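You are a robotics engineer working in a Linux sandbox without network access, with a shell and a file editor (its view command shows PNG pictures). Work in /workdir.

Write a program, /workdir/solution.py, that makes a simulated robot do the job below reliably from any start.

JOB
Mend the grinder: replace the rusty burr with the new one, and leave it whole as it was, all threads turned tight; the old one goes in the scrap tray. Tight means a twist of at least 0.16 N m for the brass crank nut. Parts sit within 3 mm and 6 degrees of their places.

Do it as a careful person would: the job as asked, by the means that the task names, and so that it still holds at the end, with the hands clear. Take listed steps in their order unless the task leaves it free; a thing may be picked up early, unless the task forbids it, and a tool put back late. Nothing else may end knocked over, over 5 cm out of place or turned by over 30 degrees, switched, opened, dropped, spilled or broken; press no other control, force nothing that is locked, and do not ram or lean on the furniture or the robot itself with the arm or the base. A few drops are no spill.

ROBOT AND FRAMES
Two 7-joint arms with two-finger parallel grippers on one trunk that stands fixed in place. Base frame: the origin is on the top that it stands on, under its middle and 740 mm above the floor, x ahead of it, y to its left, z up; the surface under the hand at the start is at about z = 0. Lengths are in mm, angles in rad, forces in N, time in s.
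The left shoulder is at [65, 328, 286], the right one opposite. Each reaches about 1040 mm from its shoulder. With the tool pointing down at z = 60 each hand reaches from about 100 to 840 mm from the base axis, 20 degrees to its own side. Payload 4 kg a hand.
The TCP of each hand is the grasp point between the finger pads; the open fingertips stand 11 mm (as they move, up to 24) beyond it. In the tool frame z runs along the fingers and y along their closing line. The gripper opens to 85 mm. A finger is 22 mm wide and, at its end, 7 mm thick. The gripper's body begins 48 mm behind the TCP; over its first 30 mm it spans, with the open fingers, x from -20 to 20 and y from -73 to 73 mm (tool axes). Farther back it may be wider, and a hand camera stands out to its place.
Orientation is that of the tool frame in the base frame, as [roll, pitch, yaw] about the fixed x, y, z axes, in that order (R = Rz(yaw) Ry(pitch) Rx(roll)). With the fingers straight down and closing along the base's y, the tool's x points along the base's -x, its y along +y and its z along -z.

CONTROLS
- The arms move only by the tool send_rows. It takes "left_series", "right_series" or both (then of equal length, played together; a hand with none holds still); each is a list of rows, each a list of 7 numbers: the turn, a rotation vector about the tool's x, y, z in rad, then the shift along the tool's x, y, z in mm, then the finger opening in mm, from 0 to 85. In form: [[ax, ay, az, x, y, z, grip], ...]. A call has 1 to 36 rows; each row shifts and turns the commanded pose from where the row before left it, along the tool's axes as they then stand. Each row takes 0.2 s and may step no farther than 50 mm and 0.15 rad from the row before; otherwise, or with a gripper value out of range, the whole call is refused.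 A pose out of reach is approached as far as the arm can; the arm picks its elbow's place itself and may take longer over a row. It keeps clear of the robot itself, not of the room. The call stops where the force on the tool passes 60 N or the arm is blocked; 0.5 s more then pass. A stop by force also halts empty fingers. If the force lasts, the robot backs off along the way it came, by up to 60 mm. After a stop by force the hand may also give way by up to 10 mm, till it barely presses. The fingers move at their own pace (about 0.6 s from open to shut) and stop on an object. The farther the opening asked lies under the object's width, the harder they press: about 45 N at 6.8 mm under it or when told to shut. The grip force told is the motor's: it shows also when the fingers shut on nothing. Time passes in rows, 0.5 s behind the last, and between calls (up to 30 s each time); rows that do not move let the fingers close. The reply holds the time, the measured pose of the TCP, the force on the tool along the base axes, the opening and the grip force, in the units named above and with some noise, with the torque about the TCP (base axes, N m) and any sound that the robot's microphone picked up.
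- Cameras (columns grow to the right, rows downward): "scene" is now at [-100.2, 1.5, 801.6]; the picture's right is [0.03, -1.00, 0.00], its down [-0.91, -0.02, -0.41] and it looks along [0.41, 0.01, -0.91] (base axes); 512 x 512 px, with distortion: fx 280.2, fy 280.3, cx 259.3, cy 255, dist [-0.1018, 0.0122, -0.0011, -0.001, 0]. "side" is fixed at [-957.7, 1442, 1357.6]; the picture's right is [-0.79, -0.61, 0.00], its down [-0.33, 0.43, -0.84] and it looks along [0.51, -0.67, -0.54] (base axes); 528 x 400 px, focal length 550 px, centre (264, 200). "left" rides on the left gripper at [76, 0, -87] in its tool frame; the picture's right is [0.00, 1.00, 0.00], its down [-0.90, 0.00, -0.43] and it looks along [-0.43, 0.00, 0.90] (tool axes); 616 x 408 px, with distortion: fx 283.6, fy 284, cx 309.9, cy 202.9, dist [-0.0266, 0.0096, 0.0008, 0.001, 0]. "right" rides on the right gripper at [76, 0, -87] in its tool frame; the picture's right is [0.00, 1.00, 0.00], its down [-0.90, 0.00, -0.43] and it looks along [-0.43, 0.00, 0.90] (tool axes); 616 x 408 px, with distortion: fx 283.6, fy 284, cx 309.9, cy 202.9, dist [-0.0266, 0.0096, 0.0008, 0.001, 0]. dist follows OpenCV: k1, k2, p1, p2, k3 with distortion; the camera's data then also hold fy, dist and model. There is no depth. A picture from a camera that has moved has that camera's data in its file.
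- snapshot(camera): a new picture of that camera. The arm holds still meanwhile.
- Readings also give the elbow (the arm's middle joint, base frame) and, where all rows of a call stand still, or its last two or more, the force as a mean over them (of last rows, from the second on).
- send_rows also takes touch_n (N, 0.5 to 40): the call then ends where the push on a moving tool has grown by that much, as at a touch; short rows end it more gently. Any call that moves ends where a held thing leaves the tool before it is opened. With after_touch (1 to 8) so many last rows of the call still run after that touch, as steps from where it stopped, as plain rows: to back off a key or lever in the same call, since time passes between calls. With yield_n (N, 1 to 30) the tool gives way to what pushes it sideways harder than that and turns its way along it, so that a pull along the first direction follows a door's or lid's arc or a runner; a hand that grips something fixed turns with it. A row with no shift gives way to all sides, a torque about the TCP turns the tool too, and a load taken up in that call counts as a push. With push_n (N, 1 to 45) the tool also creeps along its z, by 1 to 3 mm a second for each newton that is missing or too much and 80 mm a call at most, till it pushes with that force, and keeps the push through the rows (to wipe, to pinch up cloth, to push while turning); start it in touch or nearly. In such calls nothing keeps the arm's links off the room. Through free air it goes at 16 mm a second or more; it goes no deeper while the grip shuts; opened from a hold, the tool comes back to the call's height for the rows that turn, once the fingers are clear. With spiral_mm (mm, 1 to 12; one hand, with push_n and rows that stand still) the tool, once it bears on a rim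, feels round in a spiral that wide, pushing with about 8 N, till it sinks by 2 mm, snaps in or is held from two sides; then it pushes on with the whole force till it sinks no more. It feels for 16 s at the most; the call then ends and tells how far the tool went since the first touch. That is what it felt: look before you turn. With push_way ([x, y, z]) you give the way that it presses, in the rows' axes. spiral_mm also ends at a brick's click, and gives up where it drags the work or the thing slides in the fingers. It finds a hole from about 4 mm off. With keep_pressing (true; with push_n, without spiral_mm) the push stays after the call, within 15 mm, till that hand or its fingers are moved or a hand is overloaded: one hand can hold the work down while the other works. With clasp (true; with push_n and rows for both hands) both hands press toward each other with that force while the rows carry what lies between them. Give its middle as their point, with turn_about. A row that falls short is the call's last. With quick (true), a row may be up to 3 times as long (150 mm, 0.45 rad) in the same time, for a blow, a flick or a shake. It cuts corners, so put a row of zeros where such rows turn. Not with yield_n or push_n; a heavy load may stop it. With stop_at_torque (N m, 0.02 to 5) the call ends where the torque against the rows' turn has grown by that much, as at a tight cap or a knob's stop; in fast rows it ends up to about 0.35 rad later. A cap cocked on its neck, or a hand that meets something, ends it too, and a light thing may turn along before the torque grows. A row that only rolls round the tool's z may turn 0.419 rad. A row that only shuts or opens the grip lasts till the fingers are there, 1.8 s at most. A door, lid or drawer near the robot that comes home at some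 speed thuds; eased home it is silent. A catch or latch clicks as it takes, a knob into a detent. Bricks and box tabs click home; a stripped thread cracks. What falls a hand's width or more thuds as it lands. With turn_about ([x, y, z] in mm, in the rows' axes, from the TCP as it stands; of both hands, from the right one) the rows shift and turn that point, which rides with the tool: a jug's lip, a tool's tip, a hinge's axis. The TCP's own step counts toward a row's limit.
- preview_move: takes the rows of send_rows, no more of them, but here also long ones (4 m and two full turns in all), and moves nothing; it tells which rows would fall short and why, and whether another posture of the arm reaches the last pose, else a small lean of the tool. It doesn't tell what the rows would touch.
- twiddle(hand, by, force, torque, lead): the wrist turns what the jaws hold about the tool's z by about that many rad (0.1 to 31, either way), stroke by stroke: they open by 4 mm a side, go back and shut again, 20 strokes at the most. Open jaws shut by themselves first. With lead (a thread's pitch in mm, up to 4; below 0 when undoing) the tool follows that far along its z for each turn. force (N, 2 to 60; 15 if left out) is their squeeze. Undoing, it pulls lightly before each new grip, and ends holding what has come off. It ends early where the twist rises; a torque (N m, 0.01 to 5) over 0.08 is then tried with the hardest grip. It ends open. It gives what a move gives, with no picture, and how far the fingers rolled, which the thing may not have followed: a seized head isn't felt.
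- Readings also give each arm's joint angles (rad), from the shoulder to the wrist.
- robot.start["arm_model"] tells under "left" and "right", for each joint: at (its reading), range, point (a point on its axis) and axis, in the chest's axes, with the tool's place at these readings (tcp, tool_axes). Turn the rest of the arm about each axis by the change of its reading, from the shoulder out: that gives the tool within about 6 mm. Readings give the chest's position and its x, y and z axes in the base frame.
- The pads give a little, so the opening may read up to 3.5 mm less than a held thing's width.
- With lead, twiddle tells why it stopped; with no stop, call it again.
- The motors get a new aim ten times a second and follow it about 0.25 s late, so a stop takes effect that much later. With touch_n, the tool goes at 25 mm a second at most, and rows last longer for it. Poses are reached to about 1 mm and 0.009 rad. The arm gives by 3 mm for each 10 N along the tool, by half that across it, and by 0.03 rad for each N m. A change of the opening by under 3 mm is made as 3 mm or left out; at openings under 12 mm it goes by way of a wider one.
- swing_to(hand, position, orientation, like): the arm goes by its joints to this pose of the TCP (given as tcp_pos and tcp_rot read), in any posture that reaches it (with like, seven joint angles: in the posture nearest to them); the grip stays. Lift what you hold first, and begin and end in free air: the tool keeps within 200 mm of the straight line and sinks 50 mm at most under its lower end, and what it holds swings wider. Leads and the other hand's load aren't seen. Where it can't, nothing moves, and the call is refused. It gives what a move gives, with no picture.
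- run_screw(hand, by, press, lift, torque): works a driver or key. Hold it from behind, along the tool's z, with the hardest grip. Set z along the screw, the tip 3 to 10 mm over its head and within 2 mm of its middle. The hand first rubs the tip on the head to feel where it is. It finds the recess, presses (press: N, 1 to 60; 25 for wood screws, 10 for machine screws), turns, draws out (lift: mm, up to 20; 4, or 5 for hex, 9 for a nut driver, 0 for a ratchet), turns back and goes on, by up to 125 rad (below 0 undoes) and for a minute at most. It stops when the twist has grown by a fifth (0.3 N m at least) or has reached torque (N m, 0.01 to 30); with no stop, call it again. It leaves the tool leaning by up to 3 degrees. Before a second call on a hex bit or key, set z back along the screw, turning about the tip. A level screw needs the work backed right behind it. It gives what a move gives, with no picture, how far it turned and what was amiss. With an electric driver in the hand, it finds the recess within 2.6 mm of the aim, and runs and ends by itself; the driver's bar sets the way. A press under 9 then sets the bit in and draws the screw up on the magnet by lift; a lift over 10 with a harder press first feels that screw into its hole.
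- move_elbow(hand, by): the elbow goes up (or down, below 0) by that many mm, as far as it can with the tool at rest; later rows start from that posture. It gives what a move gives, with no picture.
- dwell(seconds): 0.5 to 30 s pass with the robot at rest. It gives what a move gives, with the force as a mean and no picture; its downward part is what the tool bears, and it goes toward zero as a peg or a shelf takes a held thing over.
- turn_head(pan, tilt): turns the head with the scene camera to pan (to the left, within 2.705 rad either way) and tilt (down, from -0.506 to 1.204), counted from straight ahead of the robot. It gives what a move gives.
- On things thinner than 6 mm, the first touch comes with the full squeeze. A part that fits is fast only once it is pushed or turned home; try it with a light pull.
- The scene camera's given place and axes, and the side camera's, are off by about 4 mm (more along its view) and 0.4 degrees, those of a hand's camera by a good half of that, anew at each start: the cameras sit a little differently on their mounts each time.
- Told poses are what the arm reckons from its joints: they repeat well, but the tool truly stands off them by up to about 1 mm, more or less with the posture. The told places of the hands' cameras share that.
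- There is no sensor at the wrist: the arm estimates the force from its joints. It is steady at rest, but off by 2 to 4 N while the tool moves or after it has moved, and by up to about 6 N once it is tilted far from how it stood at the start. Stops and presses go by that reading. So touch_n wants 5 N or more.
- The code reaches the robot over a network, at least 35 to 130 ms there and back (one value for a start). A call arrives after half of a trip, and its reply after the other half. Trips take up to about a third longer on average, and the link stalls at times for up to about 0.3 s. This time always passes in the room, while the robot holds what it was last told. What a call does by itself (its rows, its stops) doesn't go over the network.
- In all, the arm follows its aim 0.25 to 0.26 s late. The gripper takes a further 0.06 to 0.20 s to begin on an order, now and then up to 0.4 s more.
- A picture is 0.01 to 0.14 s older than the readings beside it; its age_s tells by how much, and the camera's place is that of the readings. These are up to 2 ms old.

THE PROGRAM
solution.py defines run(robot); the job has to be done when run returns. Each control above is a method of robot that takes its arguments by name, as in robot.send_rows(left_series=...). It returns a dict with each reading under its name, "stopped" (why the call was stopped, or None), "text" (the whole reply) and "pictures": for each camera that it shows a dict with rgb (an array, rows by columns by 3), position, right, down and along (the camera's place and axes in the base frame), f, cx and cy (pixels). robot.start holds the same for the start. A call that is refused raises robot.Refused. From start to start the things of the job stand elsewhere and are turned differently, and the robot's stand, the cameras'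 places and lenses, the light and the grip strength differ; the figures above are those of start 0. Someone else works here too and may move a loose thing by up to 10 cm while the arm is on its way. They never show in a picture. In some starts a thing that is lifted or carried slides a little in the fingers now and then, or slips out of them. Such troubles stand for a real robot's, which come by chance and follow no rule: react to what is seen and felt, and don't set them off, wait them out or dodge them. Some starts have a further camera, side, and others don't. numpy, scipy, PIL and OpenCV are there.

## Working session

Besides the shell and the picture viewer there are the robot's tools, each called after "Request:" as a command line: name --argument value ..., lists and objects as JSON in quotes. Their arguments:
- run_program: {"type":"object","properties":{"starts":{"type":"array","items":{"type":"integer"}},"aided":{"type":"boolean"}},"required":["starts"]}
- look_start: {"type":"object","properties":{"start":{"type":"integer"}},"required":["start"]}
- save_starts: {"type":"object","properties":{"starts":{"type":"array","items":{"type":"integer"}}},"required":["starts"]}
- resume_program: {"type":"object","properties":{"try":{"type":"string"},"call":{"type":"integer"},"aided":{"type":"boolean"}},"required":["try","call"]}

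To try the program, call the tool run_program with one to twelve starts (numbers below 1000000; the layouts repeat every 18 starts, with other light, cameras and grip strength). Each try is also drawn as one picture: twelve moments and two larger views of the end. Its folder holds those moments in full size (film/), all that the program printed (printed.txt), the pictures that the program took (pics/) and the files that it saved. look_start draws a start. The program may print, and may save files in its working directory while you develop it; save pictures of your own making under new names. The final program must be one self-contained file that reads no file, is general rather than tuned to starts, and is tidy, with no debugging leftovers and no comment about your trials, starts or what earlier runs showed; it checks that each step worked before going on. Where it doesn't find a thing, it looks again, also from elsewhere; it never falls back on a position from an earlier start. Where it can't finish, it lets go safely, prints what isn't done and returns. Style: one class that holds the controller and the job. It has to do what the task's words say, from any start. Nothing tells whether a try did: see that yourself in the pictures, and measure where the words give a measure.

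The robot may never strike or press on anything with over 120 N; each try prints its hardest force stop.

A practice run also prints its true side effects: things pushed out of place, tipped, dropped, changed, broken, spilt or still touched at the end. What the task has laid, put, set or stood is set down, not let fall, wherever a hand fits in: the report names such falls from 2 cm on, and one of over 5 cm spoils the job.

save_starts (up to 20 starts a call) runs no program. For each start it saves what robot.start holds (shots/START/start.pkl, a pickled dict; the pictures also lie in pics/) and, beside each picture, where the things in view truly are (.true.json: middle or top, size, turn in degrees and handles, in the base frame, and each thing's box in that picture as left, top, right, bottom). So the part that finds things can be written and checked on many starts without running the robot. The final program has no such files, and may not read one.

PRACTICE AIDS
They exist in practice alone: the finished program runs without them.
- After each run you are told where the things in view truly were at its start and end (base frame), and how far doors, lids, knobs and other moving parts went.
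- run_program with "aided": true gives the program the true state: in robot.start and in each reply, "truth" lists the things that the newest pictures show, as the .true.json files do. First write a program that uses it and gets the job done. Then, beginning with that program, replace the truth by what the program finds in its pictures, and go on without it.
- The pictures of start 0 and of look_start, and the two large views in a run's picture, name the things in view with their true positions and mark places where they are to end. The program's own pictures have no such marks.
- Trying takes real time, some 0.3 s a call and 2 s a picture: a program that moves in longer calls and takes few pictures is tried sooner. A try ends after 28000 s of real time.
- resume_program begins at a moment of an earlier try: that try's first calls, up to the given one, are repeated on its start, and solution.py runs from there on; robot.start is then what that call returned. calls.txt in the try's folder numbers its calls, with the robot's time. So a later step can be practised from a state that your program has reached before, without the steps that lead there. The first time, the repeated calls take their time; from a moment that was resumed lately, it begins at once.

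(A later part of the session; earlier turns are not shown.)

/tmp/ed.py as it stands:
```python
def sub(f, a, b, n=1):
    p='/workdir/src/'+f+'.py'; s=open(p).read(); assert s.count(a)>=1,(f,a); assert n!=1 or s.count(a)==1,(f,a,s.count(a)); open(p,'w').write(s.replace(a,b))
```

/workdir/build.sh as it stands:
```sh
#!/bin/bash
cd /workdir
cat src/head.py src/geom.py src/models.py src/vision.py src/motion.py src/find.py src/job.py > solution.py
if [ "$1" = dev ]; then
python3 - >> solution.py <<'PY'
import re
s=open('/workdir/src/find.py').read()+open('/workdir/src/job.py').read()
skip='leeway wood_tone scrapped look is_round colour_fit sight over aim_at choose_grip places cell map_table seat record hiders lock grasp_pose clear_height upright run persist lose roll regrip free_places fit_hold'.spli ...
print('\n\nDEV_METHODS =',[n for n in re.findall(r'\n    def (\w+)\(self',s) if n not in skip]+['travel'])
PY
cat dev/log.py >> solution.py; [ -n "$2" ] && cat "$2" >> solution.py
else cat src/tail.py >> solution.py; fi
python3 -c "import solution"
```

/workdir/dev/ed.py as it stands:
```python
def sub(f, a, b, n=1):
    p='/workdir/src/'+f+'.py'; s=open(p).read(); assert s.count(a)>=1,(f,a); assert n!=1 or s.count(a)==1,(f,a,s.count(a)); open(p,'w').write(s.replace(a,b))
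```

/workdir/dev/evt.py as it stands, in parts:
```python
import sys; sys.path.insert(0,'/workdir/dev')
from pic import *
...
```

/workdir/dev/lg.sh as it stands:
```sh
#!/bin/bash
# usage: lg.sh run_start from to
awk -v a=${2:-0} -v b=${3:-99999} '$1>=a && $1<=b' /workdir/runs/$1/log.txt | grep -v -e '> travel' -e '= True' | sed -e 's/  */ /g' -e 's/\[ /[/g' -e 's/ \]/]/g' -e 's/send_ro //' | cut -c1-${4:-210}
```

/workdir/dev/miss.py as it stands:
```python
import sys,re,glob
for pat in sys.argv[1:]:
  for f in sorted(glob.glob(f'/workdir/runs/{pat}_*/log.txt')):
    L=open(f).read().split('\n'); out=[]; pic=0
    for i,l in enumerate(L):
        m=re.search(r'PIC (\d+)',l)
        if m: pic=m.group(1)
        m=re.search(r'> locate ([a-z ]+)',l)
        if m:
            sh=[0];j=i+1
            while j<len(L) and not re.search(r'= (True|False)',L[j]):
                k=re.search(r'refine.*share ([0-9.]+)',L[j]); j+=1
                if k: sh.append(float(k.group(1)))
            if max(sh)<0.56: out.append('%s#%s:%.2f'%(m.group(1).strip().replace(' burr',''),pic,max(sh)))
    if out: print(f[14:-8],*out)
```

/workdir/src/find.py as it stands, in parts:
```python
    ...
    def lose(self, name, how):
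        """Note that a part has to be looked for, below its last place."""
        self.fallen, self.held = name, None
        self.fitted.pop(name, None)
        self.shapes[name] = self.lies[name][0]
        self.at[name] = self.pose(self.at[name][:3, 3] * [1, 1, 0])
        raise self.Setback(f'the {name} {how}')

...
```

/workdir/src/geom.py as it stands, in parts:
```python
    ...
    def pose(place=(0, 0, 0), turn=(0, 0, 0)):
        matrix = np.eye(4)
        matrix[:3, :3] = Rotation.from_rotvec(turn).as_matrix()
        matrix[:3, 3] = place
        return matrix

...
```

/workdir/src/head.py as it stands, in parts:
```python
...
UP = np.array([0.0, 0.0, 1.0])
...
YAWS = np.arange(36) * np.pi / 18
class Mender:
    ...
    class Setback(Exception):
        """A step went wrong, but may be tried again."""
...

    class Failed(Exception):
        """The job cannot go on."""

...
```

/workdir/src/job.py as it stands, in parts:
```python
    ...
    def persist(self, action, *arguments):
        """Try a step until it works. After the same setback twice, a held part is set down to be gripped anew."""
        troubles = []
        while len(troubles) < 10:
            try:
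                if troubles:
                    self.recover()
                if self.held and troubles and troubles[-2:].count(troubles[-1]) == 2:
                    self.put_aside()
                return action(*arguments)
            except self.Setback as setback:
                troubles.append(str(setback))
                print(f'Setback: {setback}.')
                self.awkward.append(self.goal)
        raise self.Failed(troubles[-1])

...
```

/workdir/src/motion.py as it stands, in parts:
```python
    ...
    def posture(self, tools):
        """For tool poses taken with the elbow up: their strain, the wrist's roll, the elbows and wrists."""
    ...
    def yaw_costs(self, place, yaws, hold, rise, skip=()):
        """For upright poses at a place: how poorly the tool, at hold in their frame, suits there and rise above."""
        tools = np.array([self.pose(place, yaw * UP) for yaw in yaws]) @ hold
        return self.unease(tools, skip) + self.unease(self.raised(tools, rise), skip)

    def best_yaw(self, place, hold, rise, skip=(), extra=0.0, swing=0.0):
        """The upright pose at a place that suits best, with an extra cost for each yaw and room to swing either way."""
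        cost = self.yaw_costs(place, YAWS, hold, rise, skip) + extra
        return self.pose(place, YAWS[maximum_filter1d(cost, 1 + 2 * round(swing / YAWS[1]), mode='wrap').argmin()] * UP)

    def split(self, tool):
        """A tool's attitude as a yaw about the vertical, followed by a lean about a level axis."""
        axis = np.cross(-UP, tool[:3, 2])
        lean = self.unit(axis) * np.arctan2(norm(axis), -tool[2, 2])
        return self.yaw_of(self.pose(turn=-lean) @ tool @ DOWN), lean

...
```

Request:
run_program --starts '[96,104,105,108,109,110,111,112,113,118,122,123]' --aided true

```text
start 96: the program ran to its end; ended at 670 s after 433 calls; force stops 0; side effects: none; picture: runs/052_start96/film.png
truly, at the start (base frame, mm): spice grinder body middle [389.0, -122.0, 86.0], turned -11.0 degrees; new burr middle [231.0, 6.0, 11.0], turned -150.0 degrees; copper hopper middle [389.0, -122.0, 105.0], turned -11.0 degrees; grinder crank middle [426.0, -130.0, 162.0], turned -11.0 degrees; brass crank nut middle [389.0, -122.0, 166.0], turned -11.0 degrees; rusty burr middle [389.0, -122.0, 86.0], turned -11.0 degrees; scrap tray top [638.0, -75.0, 4.0], turned 31.0 degrees; spice grinder leaflet middle [611.0, 148.0, 133.0], turned -1.0 degrees; scrap tray middle [638.0, -75.0, 11.0], turned 31.0 degrees
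truly, at the end (base frame, mm): spice grinder body middle [389.0, -123.0, 86.0], turned -11.0 degrees; new burr middle [388.0, -122.0, 86.0], turned -151.0 degrees; copper hopper middle [388.0, -122.0, 105.0], turned -5.0 degrees; grinder crank middle [426.0, -130.0, 162.0], turned -11.0 degrees; brass crank nut middle [389.0, -123.0, 166.0], turned 65.0 degrees; rusty burr middle [641.0, -79.0, 15.0], turned -32.0 degrees; scrap tray top [638.0, -75.0, 4.0], turned 31.0 degrees
Setback: the crank has slipped out of the fingers.
The grinder is mended.

start 104: the program ran to its end; ended at 657 s after 387 calls; force stops 0; side effects: none; picture: runs/052_start104/film.png
truly, at the start (base frame, mm): spice grinder body middle [245.0, 66.0, 86.0], turned -65.0 degrees; new burr middle [162.0, 206.0, 11.0], turned 8.0 degrees; copper hopper middle [245.0, 66.0, 105.0], turned -65.0 degrees; grinder crank middle [261.0, 31.0, 162.0], turned -65.0 degrees; brass crank nut middle [245.0, 66.0, 166.0], turned -65.0 degrees; rusty burr middle [245.0, 66.0, 86.0], turned -65.0 degrees; scrap tray top [313.0, -183.0, 4.0], turned -93.0 degrees; spice grinder leaflet middle [565.0, -216.0, 133.0], turned -89.0 degrees; scrap tray middle [313.0, -183.0, 11.0], turned -93.0 degrees
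truly, at the end (base frame, mm): spice grinder body middle [244.0, 65.0, 86.0], turned -66.0 degrees; new burr middle [244.0, 66.0, 86.0], turned 47.0 degrees; copper hopper middle [244.0, 65.0, 105.0], turned -57.0 degrees; grinder crank middle [260.0, 30.0, 162.0], turned -66.0 degrees; brass crank nut middle [244.0, 65.0, 166.0], turned 14.0 degrees; rusty burr middle [317.0, -183.0, 15.0], turned 66.0 degrees; scrap tray top [313.0, -183.0, 4.0], turned -93.0 degrees
The grinder is mended.

start 105: the program ran to its end; ended at 748 s after 474 calls; force stops 0; side effects: none; picture: runs/052_start105/film.png
truly, at the start (base frame, mm): spice grinder body middle [617.0, 143.0, 86.0], turned 172.0 degrees; new burr middle [730.0, -99.0, 11.0], turned -74.0 degrees; copper hopper middle [617.0, 143.0, 105.0], turned 172.0 degrees; grinder crank middle [579.0, 148.0, 162.0], turned 172.0 degrees; brass crank nut middle [617.0, 143.0, 166.0], turned 172.0 degrees; scrap tray top [433.0, 102.0, 4.0], turned 145.0 degrees; spice grinder leaflet middle [428.0, -198.0, 133.0], turned -163.0 degrees; scrap tray middle [433.0, 102.0, 11.0], turned 145.0 degrees
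truly, at the end (base frame, mm): spice grinder body middle [617.0, 142.0, 86.0], turned 172.0 degrees; new burr middle [618.0, 142.0, 86.0], turned 36.0 degrees; copper hopper middle [618.0, 143.0, 105.0], turned 175.0 degrees; grinder crank middle [579.0, 148.0, 162.0], turned 172.0 degrees; brass crank nut middle [617.0, 142.0, 166.0], turned 154.0 degrees; rusty burr middle [437.0, 104.0, 15.0], turned -174.0 degrees; scrap tray top [433.0, 102.0, 4.0], turned 145.0 degrees; spice grinder leaflet middle [428.0, -198.0, 133.0], turned -163.0 degrees
Setback: the hopper has slipped out of the fingers.
Setback: the arm fell short of its aim.
Setback: the arm fell short of its aim.
The grinder is mended.

start 108: the program ran to its end; ended at 669 s after 394 calls; force stops 0; side effects: none; picture: runs/052_start108/film.png
truly, at the start (base frame, mm): spice grinder body middle [184.0, 84.0, 86.0], turned -66.0 degrees; new burr middle [249.0, 228.0, 11.0], turned -115.0 degrees; copper hopper middle [184.0, 84.0, 105.0], turned -66.0 degrees; grinder crank middle [199.0, 49.0, 162.0], turned -66.0 degrees; brass crank nut middle [184.0, 84.0, 166.0], turned -66.0 degrees; rusty burr middle [184.0, 84.0, 86.0], turned -66.0 degrees; scrap tray top [251.0, -134.0, 4.0], turned -89.0 degrees; spice grinder leaflet middle [588.0, -114.0, 133.0], turned -78.0 degrees; scrap tray middle [251.0, -134.0, 11.0], turned -89.0 degrees
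truly, at the end (base frame, mm): spice grinder body middle [184.0, 84.0, 86.0], turned -66.0 degrees; new burr middle [185.0, 84.0, 86.0], turned -125.0 degrees; copper hopper middle [184.0, 84.0, 105.0], turned -67.0 degrees; grinder crank middle [199.0, 49.0, 162.0], turned -66.0 degrees; brass crank nut middle [184.0, 84.0, 166.0], turned 13.0 degrees; rusty burr middle [260.0, -135.0, 15.0], turned 94.0 degrees; scrap tray top [251.0, -134.0, 4.0], turned -89.0 degrees
The grinder is mended.

start 109: the program ran to its end; ended at 705 s after 425 calls; force stops 0; side effects: none; picture: runs/052_start109/film.png
truly, at the start (base frame, mm): spice grinder body middle [476.0, -102.0, 86.0], turned 13.0 degrees; new burr middle [267.0, 9.0, 11.0], turned -152.0 degrees; copper hopper middle [476.0, -102.0, 105.0], turned 13.0 degrees; grinder crank middle [513.0, -93.0, 162.0], turned 13.0 degrees; brass crank nut middle [476.0, -102.0, 166.0], turned 13.0 degrees; rusty burr middle [476.0, -102.0, 86.0], turned 13.0 degrees; scrap tray top [734.0, -197.0, 4.0], turned -17.0 degrees; spice grinder leaflet middle [779.0, 176.0, 133.0], turned -1.0 degrees
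truly, at the end (base frame, mm): spice grinder body middle [476.0, -102.0, 86.0], turned 13.0 degrees; new burr middle [476.0, -102.0, 86.0], turned -152.0 degrees; copper hopper middle [476.0, -102.0, 105.0], turned -14.0 degrees; grinder crank middle [513.0, -94.0, 162.0], turned 13.0 degrees; brass crank nut middle [476.0, -102.0, 166.0], turned 105.0 degrees; rusty burr middle [737.0, -190.0, 15.0], turned -7.0 degrees; scrap tray top [734.0, -196.0, 4.0], turned -17.0 degrees
The grinder is mended.

start 110: the program ran to its end; ended at 638 s after 385 calls; force stops 0; side effects: none; picture: runs/052_start110/film.png
truly, at the start (base frame, mm): spice grinder body middle [561.0, -195.0, 86.0], turned 0.0 degrees; new burr middle [605.0, 6.0, 11.0], turned 63.0 degrees; copper hopper middle [561.0, -195.0, 105.0], turned 0.0 degrees; grinder crank middle [600.0, -195.0, 162.0], turned 0.0 degrees; brass crank nut middle [561.0, -195.0, 166.0], turned 0.0 degrees; rusty burr middle [561.0, -195.0, 86.0], turned 0.0 degrees; scrap tray top [750.0, -151.0, 4.0], turned -27.0 degrees
truly, at the end (base frame, mm): spice grinder body middle [562.0, -195.0, 86.0], turned 0.0 degrees; new burr middle [562.0, -195.0, 86.0], turned 42.0 degrees; copper hopper middle [562.0, -194.0, 105.0], turned 0.0 degrees; grinder crank middle [600.0, -195.0, 162.0], turned 0.0 degrees; brass crank nut middle [562.0, -195.0, 166.0], turned 95.0 degrees; rusty burr middle [753.0, -144.0, 15.0], turned 102.0 degrees; scrap tray top [750.0, -151.0, 4.0], turned -27.0 degrees
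The grinder is mended.

start 111: the program ran to its end; ended at 632 s after 380 calls; force stops 0; side effects: none; picture: runs/052_start111/film.png
truly, at the start (base frame, mm): spice grinder body middle [422.0, -109.0, 86.0], turned -13.0 degrees; new burr middle [212.0, -30.0, 11.0], turned 146.0 degrees; copper hopper middle [422.0, -109.0, 105.0], turned -13.0 degrees; grinder crank middle [459.0, -117.0, 162.0], turned -13.0 degrees; brass crank nut middle [422.0, -109.0, 166.0], turned -13.0 degrees; rusty burr middle [422.0, -109.0, 86.0], turned -13.0 degrees; scrap tray top [604.0, -63.0, 4.0], turned 24.0 degrees; scrap tray middle [604.0, -63.0, 11.0], turned 24.0 degrees
truly, at the end (base frame, mm): spice grinder body middle [422.0, -109.0, 86.0], turned -14.0 degrees; new burr middle [422.0, -109.0, 86.0], turned -79.0 degrees; copper hopper middle [422.0, -108.0, 105.0], turned -15.0 degrees; grinder crank middle [459.0, -118.0, 162.0], turned -14.0 degrees; brass crank nut middle [422.0, -109.0, 166.0], turned 85.0 degrees; rusty burr middle [600.0, -57.0, 15.0], turned 7.0 degrees; scrap tray top [604.0, -63.0, 4.0], turned 24.0 degrees
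The grinder is mended.

start 112: the program ran to its end; ended at 667 s after 390 calls; force stops 0; side effects: none; picture: runs/052_start112/film.png
truly, at the start (base frame, mm): spice grinder body middle [537.0, -209.0, 86.0], turned -3.0 degrees; new burr middle [491.0, -89.0, 11.0], turned -62.0 degrees; copper hopper middle [537.0, -209.0, 105.0], turned -3.0 degrees; grinder crank middle [575.0, -210.0, 162.0], turned -3.0 degrees; brass crank nut middle [537.0, -209.0, 166.0], turned -3.0 degrees; rusty burr middle [537.0, -209.0, 86.0], turned -3.0 degrees; scrap tray top [825.0, -55.0, 4.0], turned 8.0 degrees
truly, at the end (base frame, mm): spice grinder body middle [537.0, -208.0, 86.0], turned -3.0 degrees; new burr middle [537.0, -208.0, 86.0], turned -2.0 degrees; copper hopper middle [537.0, -208.0, 105.0], turned 6.0 degrees; grinder crank middle [575.0, -210.0, 162.0], turned -3.0 degrees; brass crank nut middle [537.0, -208.0, 166.0], turned 88.0 degrees; rusty burr middle [827.0, -50.0, 15.0], turned 99.0 degrees; scrap tray top [825.0, -55.0, 4.0], turned 8.0 degrees
The grinder is mended.

start 113: the program ran to its end; ended at 678 s after 413 calls; force stops 0; side effects: none; picture: runs/052_start113/film.png
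truly, at the start (base frame, mm): spice grinder body middle [628.0, -125.0, 86.0], turned 13.0 degrees; new burr middle [695.0, 25.0, 11.0], turned 155.0 degrees; copper hopper middle [628.0, -125.0, 105.0], turned 13.0 degrees; grinder crank middle [665.0, -116.0, 162.0], turned 13.0 degrees; brass crank nut middle [628.0, -125.0, 166.0], turned 13.0 degrees; scrap tray top [807.0, -101.0, 4.0], turned 11.0 degrees
truly, at the end (base frame, mm): spice grinder body middle [628.0, -125.0, 86.0], turned 13.0 degrees; new burr middle [627.0, -125.0, 86.0], turned 165.0 degrees; copper hopper middle [628.0, -126.0, 105.0], turned 12.0 degrees; grinder crank middle [665.0, -116.0, 162.0], turned 13.0 degrees; brass crank nut middle [628.0, -125.0, 166.0], turned 95.0 degrees; rusty burr middle [808.0, -94.0, 15.0], turned 13.0 degrees; scrap tray top [807.0, -101.0, 4.0], turned 11.0 degrees
Setback: the crank has slipped out of the fingers.
The grinder is mended.

start 118: the program ran to its end; ended at 642 s after 383 calls; force stops 0; side effects: none; picture: runs/052_start118/film.png
truly, at the start (base frame, mm): spice grinder body middle [694.0, -185.0, 86.0], turned -12.0 degrees; new burr middle [532.0, -42.0, 11.0], turned -3.0 degrees; copper hopper middle [694.0, -185.0, 105.0], turned -12.0 degrees; grinder crank middle [731.0, -193.0, 162.0], turned -12.0 degrees; brass crank nut middle [694.0, -185.0, 166.0], turned -12.0 degrees; scrap tray top [915.0, -80.0, 4.0], turned -22.0 degrees
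truly, at the end (base frame, mm): spice grinder body middle [694.0, -185.0, 86.0], turned -12.0 degrees; new burr middle [695.0, -185.0, 86.0], turned 16.0 degrees; copper hopper middle [694.0, -185.0, 105.0], turned -11.0 degrees; grinder crank middle [731.0, -193.0, 162.0], turned -12.0 degrees; brass crank nut middle [694.0, -185.0, 166.0], turned 85.0 degrees; rusty burr middle [921.0, -78.0, 15.0], turned 16.0 degrees; scrap tray top [915.0, -80.0, 4.0], turned -22.0 degrees
The grinder is mended.

start 122: the program ran to its end; ended at 618 s after 348 calls; force stops 0; side effects: sm hopper on the floor; picture: runs/052_start122/film.png
truly, at the start (base frame, mm): spice grinder body middle [245.0, 66.0, 86.0], turned -65.0 degrees; new burr middle [162.0, 206.0, 11.0], turned 7.0 degrees; copper hopper middle [245.0, 66.0, 105.0], turned -65.0 degrees; grinder crank middle [261.0, 31.0, 162.0], turned -65.0 degrees; brass crank nut middle [245.0, 66.0, 166.0], turned -65.0 degrees; rusty burr middle [245.0, 66.0, 86.0], turned -65.0 degrees; scrap tray top [313.0, -183.0, 4.0], turned -93.0 degrees; spice grinder leaflet middle [565.0, -216.0, 133.0], turned -89.0 degrees; scrap tray middle [313.0, -183.0, 11.0], turned -93.0 degrees
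truly, at the end (base frame, mm): spice grinder body middle [245.0, 66.0, 86.0], turned -65.0 degrees; new burr middle [246.0, 66.0, 86.0], turned -45.0 degrees; copper hopper middle [679.0, 461.0, -711.0], turned -30.0 degrees; grinder crank middle [524.0, 235.0, 20.0], turned 170.0 degrees; brass crank nut middle [450.0, 100.0, 8.0], turned 45.0 degrees; rusty burr middle [321.0, -187.0, 15.0], turned 67.0 degrees; scrap tray top [313.0, -183.0, 4.0], turned -93.0 degrees
Setback: the new burr has slipped out of the fingers.
Setback: the hopper has slipped out of the fingers.
Setback: the hopper has slipped out of the fingers.
Stopped: the hopper is nowhere to be seen. Not done: fitting the hopper, fitting the crank, fitting the nut.

start 123: the program ran to its end; ended at 841 s after 542 calls; force stops 0; side effects: none; picture: runs/052_start123/film.png
truly, at the start (base frame, mm): spice grinder body middle [617.0, 143.0, 86.0], turned 172.0 degrees; new burr middle [730.0, -99.0, 11.0], turned -74.0 degrees; copper hopper middle [617.0, 143.0, 105.0], turned 172.0 degrees; grinder crank middle [579.0, 148.0, 162.0], turned 172.0 degrees; brass crank nut middle [617.0, 143.0, 166.0], turned 172.0 degrees; scrap tray top [433.0, 102.0, 4.0], turned 145.0 degrees; spice grinder leaflet middle [428.0, -198.0, 133.0], turned -163.0 degrees; scrap tray middle [433.0, 102.0, 11.0], turned 145.0 degrees
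truly, at the end (base frame, mm): spice grinder body middle [617.0, 143.0, 86.0], turned 172.0 degrees; new burr middle [616.0, 142.0, 86.0], turned -84.0 degrees; copper hopper middle [616.0, 143.0, 105.0], turned 175.0 degrees; grinder crank middle [579.0, 148.0, 162.0], turned 172.0 degrees; brass crank nut middle [617.0, 143.0, 166.0], turned 144.0 degrees; rusty burr middle [427.0, 94.0, 15.0], turned 17.0 degrees; scrap tray top [433.0, 102.0, 4.0], turned 145.0 degrees; spice grinder leaflet middle [428.0, -198.0, 133.0], turned -163.0 degrees
Setback: the new burr has slipped out of the fingers.
Setback: the crank has slipped out of the fingers.
Setback: the arm fell short of its aim.
Setback: the arm fell short of its aim.
The grinder is mended.
```

```bash
cd /workdir && cp -r src src_bak7 && ./build.sh && cp solution.py dev/final_v2.py; python3 dev/miss.py 052 | cut -c1-250; t=$(grep -m1 '> install hopper' runs/052_start122/log.txt | awk '{print $1}'); dev/lg.sh 052_start122 $t 600 200 | grep -v -e ' spot ' -e ' refine ' -e 'PIC' -e '> locate' -e '> identify' -e '> overlook' -e '> glance' -e '= False' | sed -e 's/ F \[[^]]*\]//' -e 's/ ez [0-9]*//' | head -60
```

```text
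052_start109 hopper#29:0.25
052_start122 hopper inf#36:0.01 hopper inf#38:0.53 hopper inf#39:0.45 hopper inf#40:0.41 hopper inf#41:0.39 hopper inf#42:0.30 hopper inf#43:0.34 hopper inf#44:0.00 hopper inf#45:0.53 hopper inf#46:0.41 hopper inf#47:0.45 hopper inf#48:0.47 hopper in
052_start96 hopper#28:0.17 crank#42:0.51
 443.4 #213 13 10 [239.8 63.2 225.3] w 62.5 q [1.8 0.3 0.3 2.1 0.6 1.1 -2.2] 
 443.4 > find new burr
 443.4 > on_shaft new burr
 443.4 > install hopper
 443.4 > take hopper
 443.4 > approach hopper
 444.8 #215 1 [239.5 63. 225.2] w 80.5 q [1.8 0.3 0.3 2.1 0.6 1.1 -2.3] 
 449.0 #216 16 [536.7 355.4 241.5] w 80.5 q [0.3 0.5 0.5 1.5 -0.2 1.2 0.3] 
 453.7 #217 11 12 [536.7 354.3 138.8] w 80.5 q [0.2 0.6 0.4 1.7 -0.3 0.9 0.3] 
 453.7 > find hopper
 454.7 #219 1 [537.7 354.4 138.] w 80.5 q [0.2 0.6 0.4 1.7 -0.3 0.9 0.3] 
 457.3 #220 6 8 [536.7 354.4 87.5] w 80.5 q [0.2 0.7 0.4 1.7 -0.3 0.8 0.4] 
 458.1 #221 1 [537.8 354.2 85.7] w 80.5 q [0.2 0.7 0.4 1.7 -0.3 0.8 0.4] 
 458.1 > find hopper 2.5
 460.2 #223 7 7 [538.1 354.4 66.8] w 80.5 q [0.2 0.7 0.4 1.7 -0.4 0.8 0.4] 
 460.2 > close_on hopper
 461.9 #224 1 [538.1 354.6 67.1] w 57.6 q [0.2 0.7 0.4 1.7 -0.4 0.8 0.4] 
 463.6 #225 4 [537.8 354.2 111.9] w 51.1 q [0.2 0.6 0.4 1.7 -0.3 0.9 0.3] est-true [-46.6 -59.7 48.2] tilt 89 stopped in row 4 (left hand): the held thing left the tool; the c
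 463.6 !! RAISED Setback the hopper has slipped out of the fingers
 463.6 > recover
 464.6 !! MOVED copper hopper [584.0, 414.0, 30.0] -> [581.0, 411.0, 29.0] -38.0 88
 464.6 #226 1 [537.8 354.2 111.7] w 63.2 q [0.2 0.6 0.4 1.7 -0.3 0.9 0.3] 
 470.3 #227 17 15 [538.1 354.5 239.6] w 63.2 q [0.2 0.5 0.5 1.5 -0.2 1.2 0.2] 
 471.4 #228 1 [538.1 354.5 239.4] w 85.1 q [0.2 0.5 0.5 1.5 -0.2 1.2 0.2] 
 471.4 > seek hopper
 471.4 > search hopper
 474.2 #229 10 [537.3 353.8 269.6] w 85.1 q [0.4 0.5 0.7 1.4 -0.3 1.3 -0.7] 
 474.2 IDENT hopper 0.65 variant 1 est-true [1.1 -0.6 -0.5] tilt 88
 479.8 #231 14 [582.7 410.6 269.8] w 85.1 q [0. 0.6 0.3 1.2 -0.2 1.4 0.8] 
 479.8 IDENT hopper 0.67 variant 1 est-true [0.7 -0.5 -0.5] tilt 88
 479.8 > install hopper
 479.8 > take hopper
 479.8 > approach hopper
 482.1 #233 1 [582.7 410.5 269.8] w 75.2 q [0. 0.6 0.3 1.2 -0.2 1.4 0.8] 
 486.2 #234 17 [574.8 402.5 139.6] w 75.2 q [-0.2 1.1 0.5 0.9 -0.6 1.8 -0.4] 
 488.2 #235 4 12 [574.8 402. 105.4] w 75.2 q [-0.1 1.1 0.5 0.9 -0.7 1.8 -0.3] 
 488.2 > find hopper
 488.2 IDENT hopper 0.84 variant 1 est-true [0.8 -1. -0.3] tilt 88
 490.3 #237 1 [574.8 402.3 106.9] w 75.2 q [-0.1 1.1 0.5 0.9 -0.6 1.8 -0.3] 
 492.8 #238 6 8 [575.1 401.5 56.9] w 75.2 q [-0.1 1.2 0.5 0.9 -0.7 1.7 -0.3] 
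 493.6 #239 1 [575. 401.5 54.4] w 75.2 q [-0.1 1.2 0.5 0.9 -0.7 1.7 -0.3] 
 495.6 #240 7 7 [575.4 401.9 36.4] w 75.2 q [-0.1 1.2 0.5 0.9 -0.7 1.7 -0.3] 
 495.6 > close_on hopper
 496.8 #241 1 [575.2 402.1 36.2] w 54.7 q [-0.1 1.2 0.5 0.9 -0.7 1.7 -0.3] 
 496.8 GRIP -0.6 0.0 52.8
 498.7 #242 7 [575.3 402.1 116.2] w 54.7 q [-0.2 1.1 0.5 0.9 -0.6 1.8 -0.3] est-true [-0.2 -0.9 0.8] tilt 88 
 498.7 > put_aside
 503.9 !! SLID hopper [13.8 -0.4 0.6] -> [118.7 61.5 155.4] true [462.0, 657.0, 37.0] 39.0 102
 503.9 #243 28 [508.9 473.9 116.4] w 45.2 q [0.4 1.1 1.1 1.2 -0.3 1.5 -1.4] est-true [44.4 -172.4 85.8] tilt 102 stopped in row 21 (left hand): the held thing left the tool; th
 503.9 !! RAISED Setback the hopper has slipped out of the fingers
 503.9 > recover
 504.8 !! MOVED copper hopper [462.0, 657.0, 37.0] -> [582.0, 739.0, 29.0] 33.0 88
 504.8 #244 1 [509.4 473.9 116.4] w 57.2 q [0.4 1.2 1.1 1.2 -0.3 1.5 -1.4] 
 510.4 !! MOVED copper hopper [582.0, 739.0, 29.0] -> [671.0, 466.0, -711.0] -31.0 88
 510.4 #245 16 15 [509.1 474.7 240.1] w 57.2 q [0.4 1. 1.1 1.1 -0.2 1.7 -1.3] heard: thud, thud
 511.4 !! MOVED copper hopper [671.0, 466.0, -711.0] -> [679.0, 461.0, -711.0] -30.0 88
 511.4 #246 1 [509.2 474.5 240.1] w 85.1 q [0.4 1. 1.1 1.1 -0.2 1.7 -1.3] 
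 511.4 > seek hopper
 511.4 > search hopper
 514.9 #247 14 [501.5 470.2 270.1] w 85.1 q [0.1 0.4 0.6 1.5 -0.3 1.3 0.2] 
```

```bash
cd /workdir && for s in 105 123; do grep -B5 'RAISED Setback the arm fell short' runs/052_start$s/log.txt | sed -e 's/  */ /g' -e 's/ F \[[^]]*\]//' | cut -c1-230; echo; done
```

```text
 510.1 #288 send_ro 1 [619. 143.6 200.2] w 28.8 q [-0.1 0.9 -0.9 1.1 0.7 1.4 2.4] ez 544 est-true [ 0.7 -0.8 0.1] tilt 0 
 510.8 #289 send_ro 1 [618.9 143.5 200.3] w 28.8 q [-0.1 0.9 -0.9 1.1 0.7 1.4 2.4] ez 544 est-true [ 0.6 -0.9 0.2] tilt 0 
 512.4 #290 send_ro 8 6 [619. 142.9 191.2] w 28.8 q [-0.1 0.9 -0.9 1.1 0.7 1.4 2.4] ez 541 est-true [ 0.7 -0.4 0.1] tilt 0 stopped in row 5 (left hand): the force on the tool changed by as much as was asked; the commanded pose now
 512.4 > screw_on
 515.5 #291 send_ro 5 [618.2 142. 190.9] w 28.8 q [-0.1 1.4 -2. 1.1 1.7 2.1 3.1] ez 350 est-true [-0.6 0.2 -0.2] tilt 0 left hand out of reach, approached as far as the arm can: row 4 (row 4: joint 6, 7 at its end (1 is at the sho
 515.5 !! RAISED Setback the arm fell short of its aim
 515.5 > recover
 515.5 > let_go nut
 516.6 #292 send_ro 1 [618.2 143.1 191. ] w 50.0 q [-0.1 1.4 -2. 1.1 1.7 2. 3.1] ez 349 
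 518.4 #293 send_ro 4 10 [615.9 143.1 216.1] w 50.0 q [-0.1 1.4 -2. 1.1 1.6 2.1 3.1] ez 374 left hand out of reach, approached as far as the arm can: row 4 (row 4: joint 6, 7 at its end (1 is at the shoulder); short by 9.0 mm and 
 518.4 !! RAISED Setback the arm fell short of its aim

 596.7 #341 send_ro 1 [616.8 143.1 200. ] w 29.3 q [ 0.1 0.8 -0.5 1.1 0.3 1.3 2.6] ez 582 est-true [-1.5 0.5 0. ] tilt 0 
 597.5 #342 send_ro 1 [616.8 143.1 199.9] w 29.3 q [ 0.1 0.8 -0.5 1.1 0.3 1.3 2.6] ez 582 est-true [-1.5 0.5 -0.1] tilt 0 
 599.2 #343 send_ro 8 6 [617.8 143. 191.2] w 29.3 q [ 0.1 0.8 -0.5 1.1 0.3 1.3 2.6] ez 579 est-true [-1.5 0.4 0.2] tilt 0 stopped in row 6 (left hand): the force on the tool changed by as much as was asked; the commanded pose now 
 599.2 > screw_on
 602.8 #344 send_ro 5 [617.5 142.1 191.1] w 28.8 q [-0.1 1.4 -2. 1.1 1.7 2. 3.1] ez 352 est-true [-0.6 1.2 0.1] tilt 0 left hand out of reach, approached as far as the arm can: row 4 (row 4: joint 6, 7 at its end (1 is at the shou
 602.8 !! RAISED Setback the arm fell short of its aim
 602.8 > recover
 602.8 > let_go nut
 604.3 #345 send_ro 1 [617.6 142.1 191.1] w 49.9 q [-0.1 1.4 -2. 1.1 1.7 2. 3.1] ez 353 
 606.1 #346 send_ro 4 10 [614.8 142.8 216.1] w 49.9 q [-0.1 1.4 -2. 1. 1.6 2.1 3.1] ez 376 left hand out of reach, approached as far as the arm can: row 4 (row 4: joint 6, 7 at its end (1 is at the shoulder); short by 9.0 mm and 0
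 606.1 !! RAISED Setback the arm fell short of its aim
```

```bash
cd /workdir && cat > /tmp/e13.py <<'E'
import sys; sys.path.insert(0,'/workdir/dev')
from ed import sub
s=open('/workdir/src/motion.py').read()
a=s.index("    def best_yaw("); b=s.index("    def split(")
print(s[a:b])
s=s[:a]+'''    def best_yaw(self, place, hold, rise, skip=(), extra=0.0, swing=0.0):
        """The upright pose at a place that suits best, with an extra cost for each yaw and room to swing both ways."""
        poses = np.array([self.pose(place, yaw * UP) for yaw in YAWS])
        cost = self.yaw_costs(place, YAWS, hold, rise, skip) + extra
        if swing:
            cost += 100 * (np.abs(self.posture(poses @ hold)[1]) > 2.8)
            cost = maximum_filter1d(cost, 1 + 2 * round(swing / YAWS[1]), mode='wrap')
        return poses[cost.argmin()]

'''+s[b:]
open('/workdir/src/motion.py','w').write(s)
sub('head', '''    class Failed(Exception):''', '''    class Lost(Setback):
        """A part is no longer where it was held or put."""

    class Failed(Exception):''')
sub('find', "raise self.Setback(f'the {name} {how}')", "raise self.Lost(f'the {name} {how}')")
sub('job', """                self.awkward.append(self.goal)
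""", """                if not isinstance(setback, self.Lost):
                    self.awkward.append(self.goal)
""")
E
python3 /tmp/e13.py
./build.sh dev && awk 'length>120 {print FILENAME": "FNR}' src/*.py
```

```text
    def best_yaw(self, place, hold, rise, skip=(), extra=0.0, swing=0.0):
        """The upright pose at a place that suits best, with an extra cost for each yaw and room to swing either way."""
        cost = self.yaw_costs(place, YAWS, hold, rise, skip) + extra
        return self.pose(place, YAWS[maximum_filter1d(cost, 1 + 2 * round(swing / YAWS[1]), mode='wrap').argmin()] * UP)
```

Request:
run_program --starts '[114,115,116,117,119,120,121,123,124,125,126,141]' --aided true

```text
start 114: the program ran to its end; ended at 704 s after 426 calls; force stops 0; side effects: none; picture: runs/053_start114/film.png
truly, at the start (base frame, mm): spice grinder body middle [389.0, -122.0, 86.0], turned -11.0 degrees; new burr middle [231.0, 6.0, 11.0], turned -150.0 degrees; copper hopper middle [389.0, -122.0, 105.0], turned -11.0 degrees; grinder crank middle [426.0, -130.0, 162.0], turned -11.0 degrees; brass crank nut middle [389.0, -122.0, 166.0], turned -11.0 degrees; rusty burr middle [389.0, -122.0, 86.0], turned -11.0 degrees; scrap tray top [638.0, -75.0, 4.0], turned 31.0 degrees; spice grinder leaflet middle [611.0, 148.0, 133.0], turned -1.0 degrees; scrap tray middle [638.0, -75.0, 11.0], turned 31.0 degrees
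truly, at the end (base frame, mm): spice grinder body middle [389.0, -122.0, 86.0], turned -11.0 degrees; new burr middle [389.0, -123.0, 86.0], turned -150.0 degrees; copper hopper middle [390.0, -122.0, 105.0], turned -14.0 degrees; grinder crank middle [427.0, -130.0, 162.0], turned -11.0 degrees; brass crank nut middle [389.0, -122.0, 166.0], turned 78.0 degrees; rusty burr middle [642.0, -78.0, 15.0], turned -33.0 degrees; scrap tray top [638.0, -75.0, 4.0], turned 31.0 degrees
Setback: the nut has slipped out of the fingers.
The grinder is mended.

start 115: the program ran to its end; ended at 635 s after 390 calls; force stops 0; side effects: none; picture: runs/053_start115/film.png
truly, at the start (base frame, mm): spice grinder body middle [449.0, -68.0, 86.0], turned 1.0 degrees; new burr middle [608.0, 46.0, 11.0], turned 41.0 degrees; copper hopper middle [449.0, -68.0, 105.0], turned 1.0 degrees; grinder crank middle [487.0, -67.0, 162.0], turned 1.0 degrees; brass crank nut middle [449.0, -68.0, 166.0], turned 1.0 degrees; rusty burr middle [449.0, -68.0, 86.0], turned 1.0 degrees; scrap tray top [677.0, -192.0, 4.0], turned 39.0 degrees
truly, at the end (base frame, mm): spice grinder body middle [449.0, -68.0, 86.0], turned 1.0 degrees; new burr middle [449.0, -68.0, 86.0], turned 21.0 degrees; copper hopper middle [449.0, -67.0, 105.0], turned 1.0 degrees; grinder crank middle [487.0, -67.0, 162.0], turned 1.0 degrees; brass crank nut middle [449.0, -68.0, 166.0], turned 74.0 degrees; rusty burr middle [681.0, -195.0, 15.0], turned -30.0 degrees; scrap tray top [677.0, -192.0, 4.0], turned 39.0 degrees
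The grinder is mended.

start 116: the program ran to its end; ended at 653 s after 387 calls; force stops 0; side effects: none; picture: runs/053_start116/film.png
truly, at the start (base frame, mm): spice grinder body middle [375.0, -170.0, 86.0], turned -13.0 degrees; new burr middle [493.0, -26.0, 11.0], turned 106.0 degrees; copper hopper middle [375.0, -170.0, 105.0], turned -13.0 degrees; grinder crank middle [413.0, -178.0, 162.0], turned -13.0 degrees; brass crank nut middle [375.0, -170.0, 166.0], turned -13.0 degrees; rusty burr middle [375.0, -170.0, 86.0], turned -13.0 degrees; scrap tray top [659.0, -65.0, 4.0], turned -35.0 degrees; spice grinder leaflet middle [672.0, 153.0, 133.0], turned -7.0 degrees
truly, at the end (base frame, mm): spice grinder body middle [376.0, -169.0, 86.0], turned -13.0 degrees; new burr middle [376.0, -170.0, 86.0], turned 105.0 degrees; copper hopper middle [376.0, -169.0, 105.0], turned -14.0 degrees; grinder crank middle [413.0, -178.0, 162.0], turned -13.0 degrees; brass crank nut middle [376.0, -169.0, 166.0], turned 76.0 degrees; rusty burr middle [664.0, -58.0, 15.0], turned 98.0 degrees; scrap tray top [659.0, -65.0, 4.0], turned -35.0 degrees
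The grinder is mended.

start 117: the program ran to its end; ended at 678 s after 400 calls; force stops 0; side effects: none; picture: runs/053_start117/film.png
truly, at the start (base frame, mm): spice grinder body middle [581.0, -185.0, 86.0], turned 45.0 degrees; new burr middle [406.0, 41.0, 11.0], turned 175.0 degrees; copper hopper middle [581.0, -185.0, 105.0], turned 45.0 degrees; grinder crank middle [607.0, -158.0, 162.0], turned 45.0 degrees; brass crank nut middle [581.0, -185.0, 166.0], turned 45.0 degrees; rusty burr middle [581.0, -185.0, 86.0], turned 45.0 degrees; scrap tray top [729.0, 1.0, 4.0], turned 4.0 degrees
truly, at the end (base frame, mm): spice grinder body middle [581.0, -185.0, 86.0], turned 45.0 degrees; new burr middle [581.0, -185.0, 86.0], turned 175.0 degrees; copper hopper middle [581.0, -185.0, 105.0], turned 44.0 degrees; grinder crank middle [608.0, -158.0, 162.0], turned 45.0 degrees; brass crank nut middle [581.0, -185.0, 166.0], turned 127.0 degrees; rusty burr middle [729.0, 9.0, 15.0], turned 165.0 degrees; scrap tray top [729.0, 1.0, 4.0], turned 4.0 degrees
The grinder is mended.

start 119: the program ran to its end; ended at 629 s after 398 calls; force stops 0; side effects: none; picture: runs/053_start119/film.png
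truly, at the start (base frame, mm): spice grinder body middle [482.0, -149.0, 86.0], turned -41.0 degrees; new burr middle [432.0, -1.0, 11.0], turned 177.0 degrees; copper hopper middle [482.0, -149.0, 105.0], turned -41.0 degrees; grinder crank middle [511.0, -174.0, 162.0], turned -41.0 degrees; brass crank nut middle [482.0, -149.0, 166.0], turned -41.0 degrees; rusty burr middle [482.0, -149.0, 86.0], turned -41.0 degrees; scrap tray top [703.0, -23.0, 4.0], turned 34.0 degrees; spice grinder leaflet middle [638.0, 204.0, 133.0], turned 9.0 degrees
truly, at the end (base frame, mm): spice grinder body middle [482.0, -149.0, 86.0], turned -41.0 degrees; new burr middle [481.0, -149.0, 86.0], turned -164.0 degrees; copper hopper middle [482.0, -149.0, 105.0], turned -42.0 degrees; grinder crank middle [510.0, -176.0, 161.0], turned -43.0 degrees; brass crank nut middle [482.0, -149.0, 166.0], turned 34.0 degrees; rusty burr middle [708.0, -25.0, 15.0], turned -53.0 degrees; scrap tray top [703.0, -23.0, 4.0], turned 34.0 degrees
Setback: the old burr has slipped out of the fingers.
The grinder is mended.

start 120: the program ran to its end; ended at 644 s after 390 calls; force stops 0; side effects: none; picture: runs/053_start120/film.png
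truly, at the start (base frame, mm): spice grinder body middle [562.0, -32.0, 86.0], turned 58.0 degrees; new burr middle [413.0, 87.0, 11.0], turned 80.0 degrees; copper hopper middle [562.0, -32.0, 105.0], turned 58.0 degrees; grinder crank middle [582.0, 0.0, 162.0], turned 58.0 degrees; brass crank nut middle [562.0, -32.0, 166.0], turned 58.0 degrees; rusty burr middle [562.0, -32.0, 86.0], turned 58.0 degrees; scrap tray top [803.0, -92.0, 4.0], turned 35.0 degrees
truly, at the end (base frame, mm): spice grinder body middle [562.0, -32.0, 86.0], turned 58.0 degrees; new burr middle [562.0, -32.0, 86.0], turned -179.0 degrees; copper hopper middle [562.0, -33.0, 105.0], turned 58.0 degrees; grinder crank middle [582.0, 0.0, 162.0], turned 58.0 degrees; brass crank nut middle [562.0, -32.0, 166.0], turned 135.0 degrees; rusty burr middle [808.0, -93.0, 15.0], turned -52.0 degrees; scrap tray top [803.0, -92.0, 4.0], turned 35.0 degrees
The grinder is mended.

start 121: the program ran to its end; ended at 772 s after 464 calls; force stops 0; side effects: none; picture: runs/053_start121/film.png
truly, at the start (base frame, mm): spice grinder body middle [591.0, -3.0, 86.0], turned -37.0 degrees; new burr middle [366.0, -82.0, 11.0], turned 32.0 degrees; copper hopper middle [591.0, -3.0, 105.0], turned -37.0 degrees; grinder crank middle [621.0, -26.0, 162.0], turned -37.0 degrees; brass crank nut middle [591.0, -3.0, 166.0], turned -37.0 degrees; scrap tray top [802.0, -142.0, 4.0], turned 94.0 degrees
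truly, at the end (base frame, mm): spice grinder body middle [591.0, -3.0, 86.0], turned -37.0 degrees; new burr middle [591.0, -3.0, 86.0], turned -19.0 degrees; copper hopper middle [591.0, -2.0, 105.0], turned -38.0 degrees; grinder crank middle [621.0, -26.0, 162.0], turned -38.0 degrees; brass crank nut middle [591.0, -3.0, 166.0], turned 138.0 degrees; rusty burr middle [807.0, -142.0, 15.0], turned -137.0 degrees; scrap tray top [802.0, -142.0, 4.0], turned 94.0 degrees
Setback: the nut has slipped out of the fingers.
The grinder is mended.

start 123: the program ran to its end; ended at 758 s after 463 calls; force stops 0; side effects: none; picture: runs/053_start123/film.png
truly, at the start (base frame, mm): spice grinder body middle [617.0, 143.0, 86.0], turned 172.0 degrees; new burr middle [730.0, -99.0, 11.0], turned -74.0 degrees; copper hopper middle [617.0, 143.0, 105.0], turned 172.0 degrees; grinder crank middle [579.0, 148.0, 162.0], turned 172.0 degrees; brass crank nut middle [617.0, 143.0, 166.0], turned 172.0 degrees; scrap tray top [433.0, 102.0, 4.0], turned 145.0 degrees; spice grinder leaflet middle [428.0, -198.0, 133.0], turned -163.0 degrees; scrap tray middle [433.0, 102.0, 11.0], turned 145.0 degrees
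truly, at the end (base frame, mm): spice grinder body middle [617.0, 143.0, 86.0], turned 172.0 degrees; new burr middle [617.0, 143.0, 86.0], turned 25.0 degrees; copper hopper middle [617.0, 142.0, 105.0], turned 173.0 degrees; grinder crank middle [579.0, 148.0, 162.0], turned 172.0 degrees; brass crank nut middle [617.0, 143.0, 166.0], turned -96.0 degrees; rusty burr middle [427.0, 95.0, 15.0], turned 21.0 degrees; scrap tray top [433.0, 102.0, 4.0], turned 145.0 degrees; spice grinder leaflet middle [428.0, -198.0, 133.0], turned -163.0 degrees
Setback: the crank has slipped out of the fingers.
The grinder is mended.

start 124: the program ran to its end; ended at 658 s after 383 calls; force stops 0; side effects: none; picture: runs/053_start124/film.png
truly, at the start (base frame, mm): spice grinder body middle [460.0, -60.0, 86.0], turned 33.0 degrees; new burr middle [277.0, -129.0, 11.0], turned -171.0 degrees; copper hopper middle [460.0, -60.0, 105.0], turned 33.0 degrees; grinder crank middle [492.0, -40.0, 162.0], turned 33.0 degrees; brass crank nut middle [460.0, -60.0, 166.0], turned 33.0 degrees; rusty burr middle [460.0, -60.0, 86.0], turned 33.0 degrees; scrap tray top [808.0, -179.0, 4.0], turned 3.0 degrees; spice grinder leaflet middle [792.0, 156.0, 133.0], turned -6.0 degrees
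truly, at the end (base frame, mm): spice grinder body middle [460.0, -60.0, 86.0], turned 33.0 degrees; new burr middle [460.0, -60.0, 86.0], turned 20.0 degrees; copper hopper middle [460.0, -60.0, 105.0], turned 33.0 degrees; grinder crank middle [492.0, -40.0, 162.0], turned 33.0 degrees; brass crank nut middle [460.0, -60.0, 166.0], turned 103.0 degrees; rusty burr middle [809.0, -172.0, 15.0], turned 120.0 degrees; scrap tray top [808.0, -179.0, 4.0], turned 3.0 degrees
The grinder is mended.

start 125: the program ran to its end; ended at 654 s after 390 calls; force stops 0; side effects: none; picture: runs/053_start125/film.png
truly, at the start (base frame, mm): spice grinder body middle [544.0, -137.0, 86.0], turned 56.0 degrees; new burr middle [395.0, 109.0, 11.0], turned -134.0 degrees; copper hopper middle [544.0, -137.0, 105.0], turned 56.0 degrees; grinder crank middle [565.0, -105.0, 162.0], turned 56.0 degrees; brass crank nut middle [544.0, -137.0, 166.0], turned 56.0 degrees; scrap tray top [757.0, 5.0, 4.0], turned -30.0 degrees
truly, at the end (base frame, mm): spice grinder body middle [544.0, -137.0, 86.0], turned 56.0 degrees; new burr middle [544.0, -136.0, 86.0], turned -43.0 degrees; copper hopper middle [545.0, -137.0, 105.0], turned 57.0 degrees; grinder crank middle [565.0, -105.0, 162.0], turned 56.0 degrees; brass crank nut middle [544.0, -137.0, 166.0], turned 156.0 degrees; rusty burr middle [760.0, 11.0, 15.0], turned 56.0 degrees; scrap tray top [757.0, 5.0, 4.0], turned -30.0 degrees
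The grinder is mended.

start 126: the program ran to its end; ended at 662 s after 383 calls; force stops 0; side effects: none; picture: runs/053_start126/film.png
truly, at the start (base frame, mm): spice grinder body middle [184.0, 84.0, 86.0], turned -66.0 degrees; new burr middle [249.0, 228.0, 11.0], turned -115.0 degrees; copper hopper middle [184.0, 84.0, 105.0], turned -66.0 degrees; grinder crank middle [199.0, 49.0, 162.0], turned -66.0 degrees; brass crank nut middle [184.0, 84.0, 166.0], turned -66.0 degrees; rusty burr middle [184.0, 84.0, 86.0], turned -66.0 degrees; scrap tray top [251.0, -134.0, 4.0], turned -89.0 degrees; spice grinder leaflet middle [588.0, -114.0, 133.0], turned -78.0 degrees; scrap tray middle [251.0, -134.0, 11.0], turned -89.0 degrees
truly, at the end (base frame, mm): spice grinder body middle [184.0, 84.0, 86.0], turned -66.0 degrees; new burr middle [184.0, 84.0, 86.0], turned -115.0 degrees; copper hopper middle [184.0, 84.0, 105.0], turned -77.0 degrees; grinder crank middle [199.0, 49.0, 162.0], turned -66.0 degrees; brass crank nut middle [184.0, 84.0, 166.0], turned 14.0 degrees; rusty burr middle [254.0, -135.0, 15.0], turned 84.0 degrees; scrap tray top [251.0, -134.0, 4.0], turned -89.0 degrees
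The grinder is mended.

start 141: the program ran to its end; ended at 687 s after 413 calls; force stops 0; side effects: none; picture: runs/053_start141/film.png
truly, at the start (base frame, mm): spice grinder body middle [617.0, 143.0, 86.0], turned 172.0 degrees; new burr middle [730.0, -99.0, 11.0], turned -74.0 degrees; copper hopper middle [617.0, 143.0, 105.0], turned 172.0 degrees; grinder crank middle [579.0, 148.0, 162.0], turned 172.0 degrees; brass crank nut middle [617.0, 143.0, 166.0], turned 172.0 degrees; scrap tray top [433.0, 102.0, 4.0], turned 145.0 degrees; spice grinder leaflet middle [428.0, -198.0, 133.0], turned -163.0 degrees; scrap tray middle [433.0, 102.0, 11.0], turned 145.0 degrees
truly, at the end (base frame, mm): spice grinder body middle [617.0, 143.0, 86.0], turned 171.0 degrees; new burr middle [617.0, 142.0, 86.0], turned 40.0 degrees; copper hopper middle [617.0, 142.0, 105.0], turned 172.0 degrees; grinder crank middle [580.0, 148.0, 162.0], turned 171.0 degrees; brass crank nut middle [617.0, 143.0, 166.0], turned -86.0 degrees; rusty burr middle [437.0, 103.0, 15.0], turned -171.0 degrees; scrap tray top [433.0, 102.0, 4.0], turned 145.0 degrees; spice grinder leaflet middle [428.0, -198.0, 133.0], turned -163.0 degrees
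The grinder is mended.
```

```bash
cd /workdir && cp -r src src_bak8 && for d in runs/052_* runs/053_*; do echo "${d#runs/} $(grep 'END grinder crank' $d/log.txt | sed 's/.*\] //') tries $(sed -n '/> settle_crank/,/> install nut/p' $d/log.txt | grep -c '> let_go crank') read $(sed -n '/> settle_crank/,/> install nut/p' $d/log.txt | grep 'refine crank' | sed 's/.*\] tilt \([0-9.]*\) est.* tilt \(.*\)/\1:\2/' | tr '\n' ' ') twist $(grep -A25 '> twist' $d/log.txt | grep -E '= -?[0-9]' | awk '{printf "%.2f ", $3}')"; done; grep 'MOVED grinder crank' runs/053_start119/log.txt | sed 's/  */ /g'; python3 dev/miss.py 053 | cut -c1-200
```

```text
052_start104 -66.0 4 tries 1 read 2.2:4  twist 0.59 
052_start105 172.0 4 tries 1 read 2.8:4  twist 0.30 
052_start108 -66.0 4 tries 1 read 2.0:4  twist 0.44 
052_start109 13.0 4 tries 1 read 2.8:4  twist 0.45 
052_start110 0.0 4 tries 1 read 2.1:4  twist 0.51 
052_start111 -14.0 4 tries 1 read 2.6:4  twist 0.43 
052_start112 -3.0 4 tries 1 read 2.6:4  twist 0.60 
052_start113 13.0 4 tries 1 read 2.3:4  twist 0.47 
052_start118 -12.0 4 tries 1 read 2.7:4  twist 0.38 
052_start122 170.0 0 tries 0 read  twist 
052_start123 172.0 4 tries 1 read 2.6:4  twist 0.48 
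052_start96 -11.0 4 tries 1 read 2.6:4  twist 0.48 
053_start114 -11.0 4 tries 1 read 2.5:4  twist 0.35 
053_start115 1.0 4 tries 1 read 2.6:4  twist 0.50 
053_start116 -13.0 4 tries 1 read 2.6:4  twist 0.56 
053_start117 45.0 4 tries 1 read 2.6:4  twist 0.73 
053_start119 -43.0 6 tries 1 read 3.1:4  twist 0.47 
053_start120 58.0 4 tries 1 read 2.8:4  twist 0.45 
053_start121 -38.0 4 tries 1 read 2.6:4  twist 0.42 
053_start123 172.0 4 tries 1 read 2.7:4  twist 0.43 
053_start124 33.0 4 tries 1 read 2.9:4  twist 0.54 
053_start125 56.0 4 tries 1 read 2.3:4  twist 0.53 
053_start126 -66.0 4 tries 1 read 2.6:4  twist 0.55 
053_start141 171.0 4 tries 2 read 3.1:4 3.1:4 2.9:4  twist 0.56 
 423.1 !! MOVED grinder crank [286.0, 46.0, 20.0] -> [338.0, 25.0, 20.0] -95.0 0
053_start121 nut inf#10:0.54
053_start123 crank#41:0.49
```

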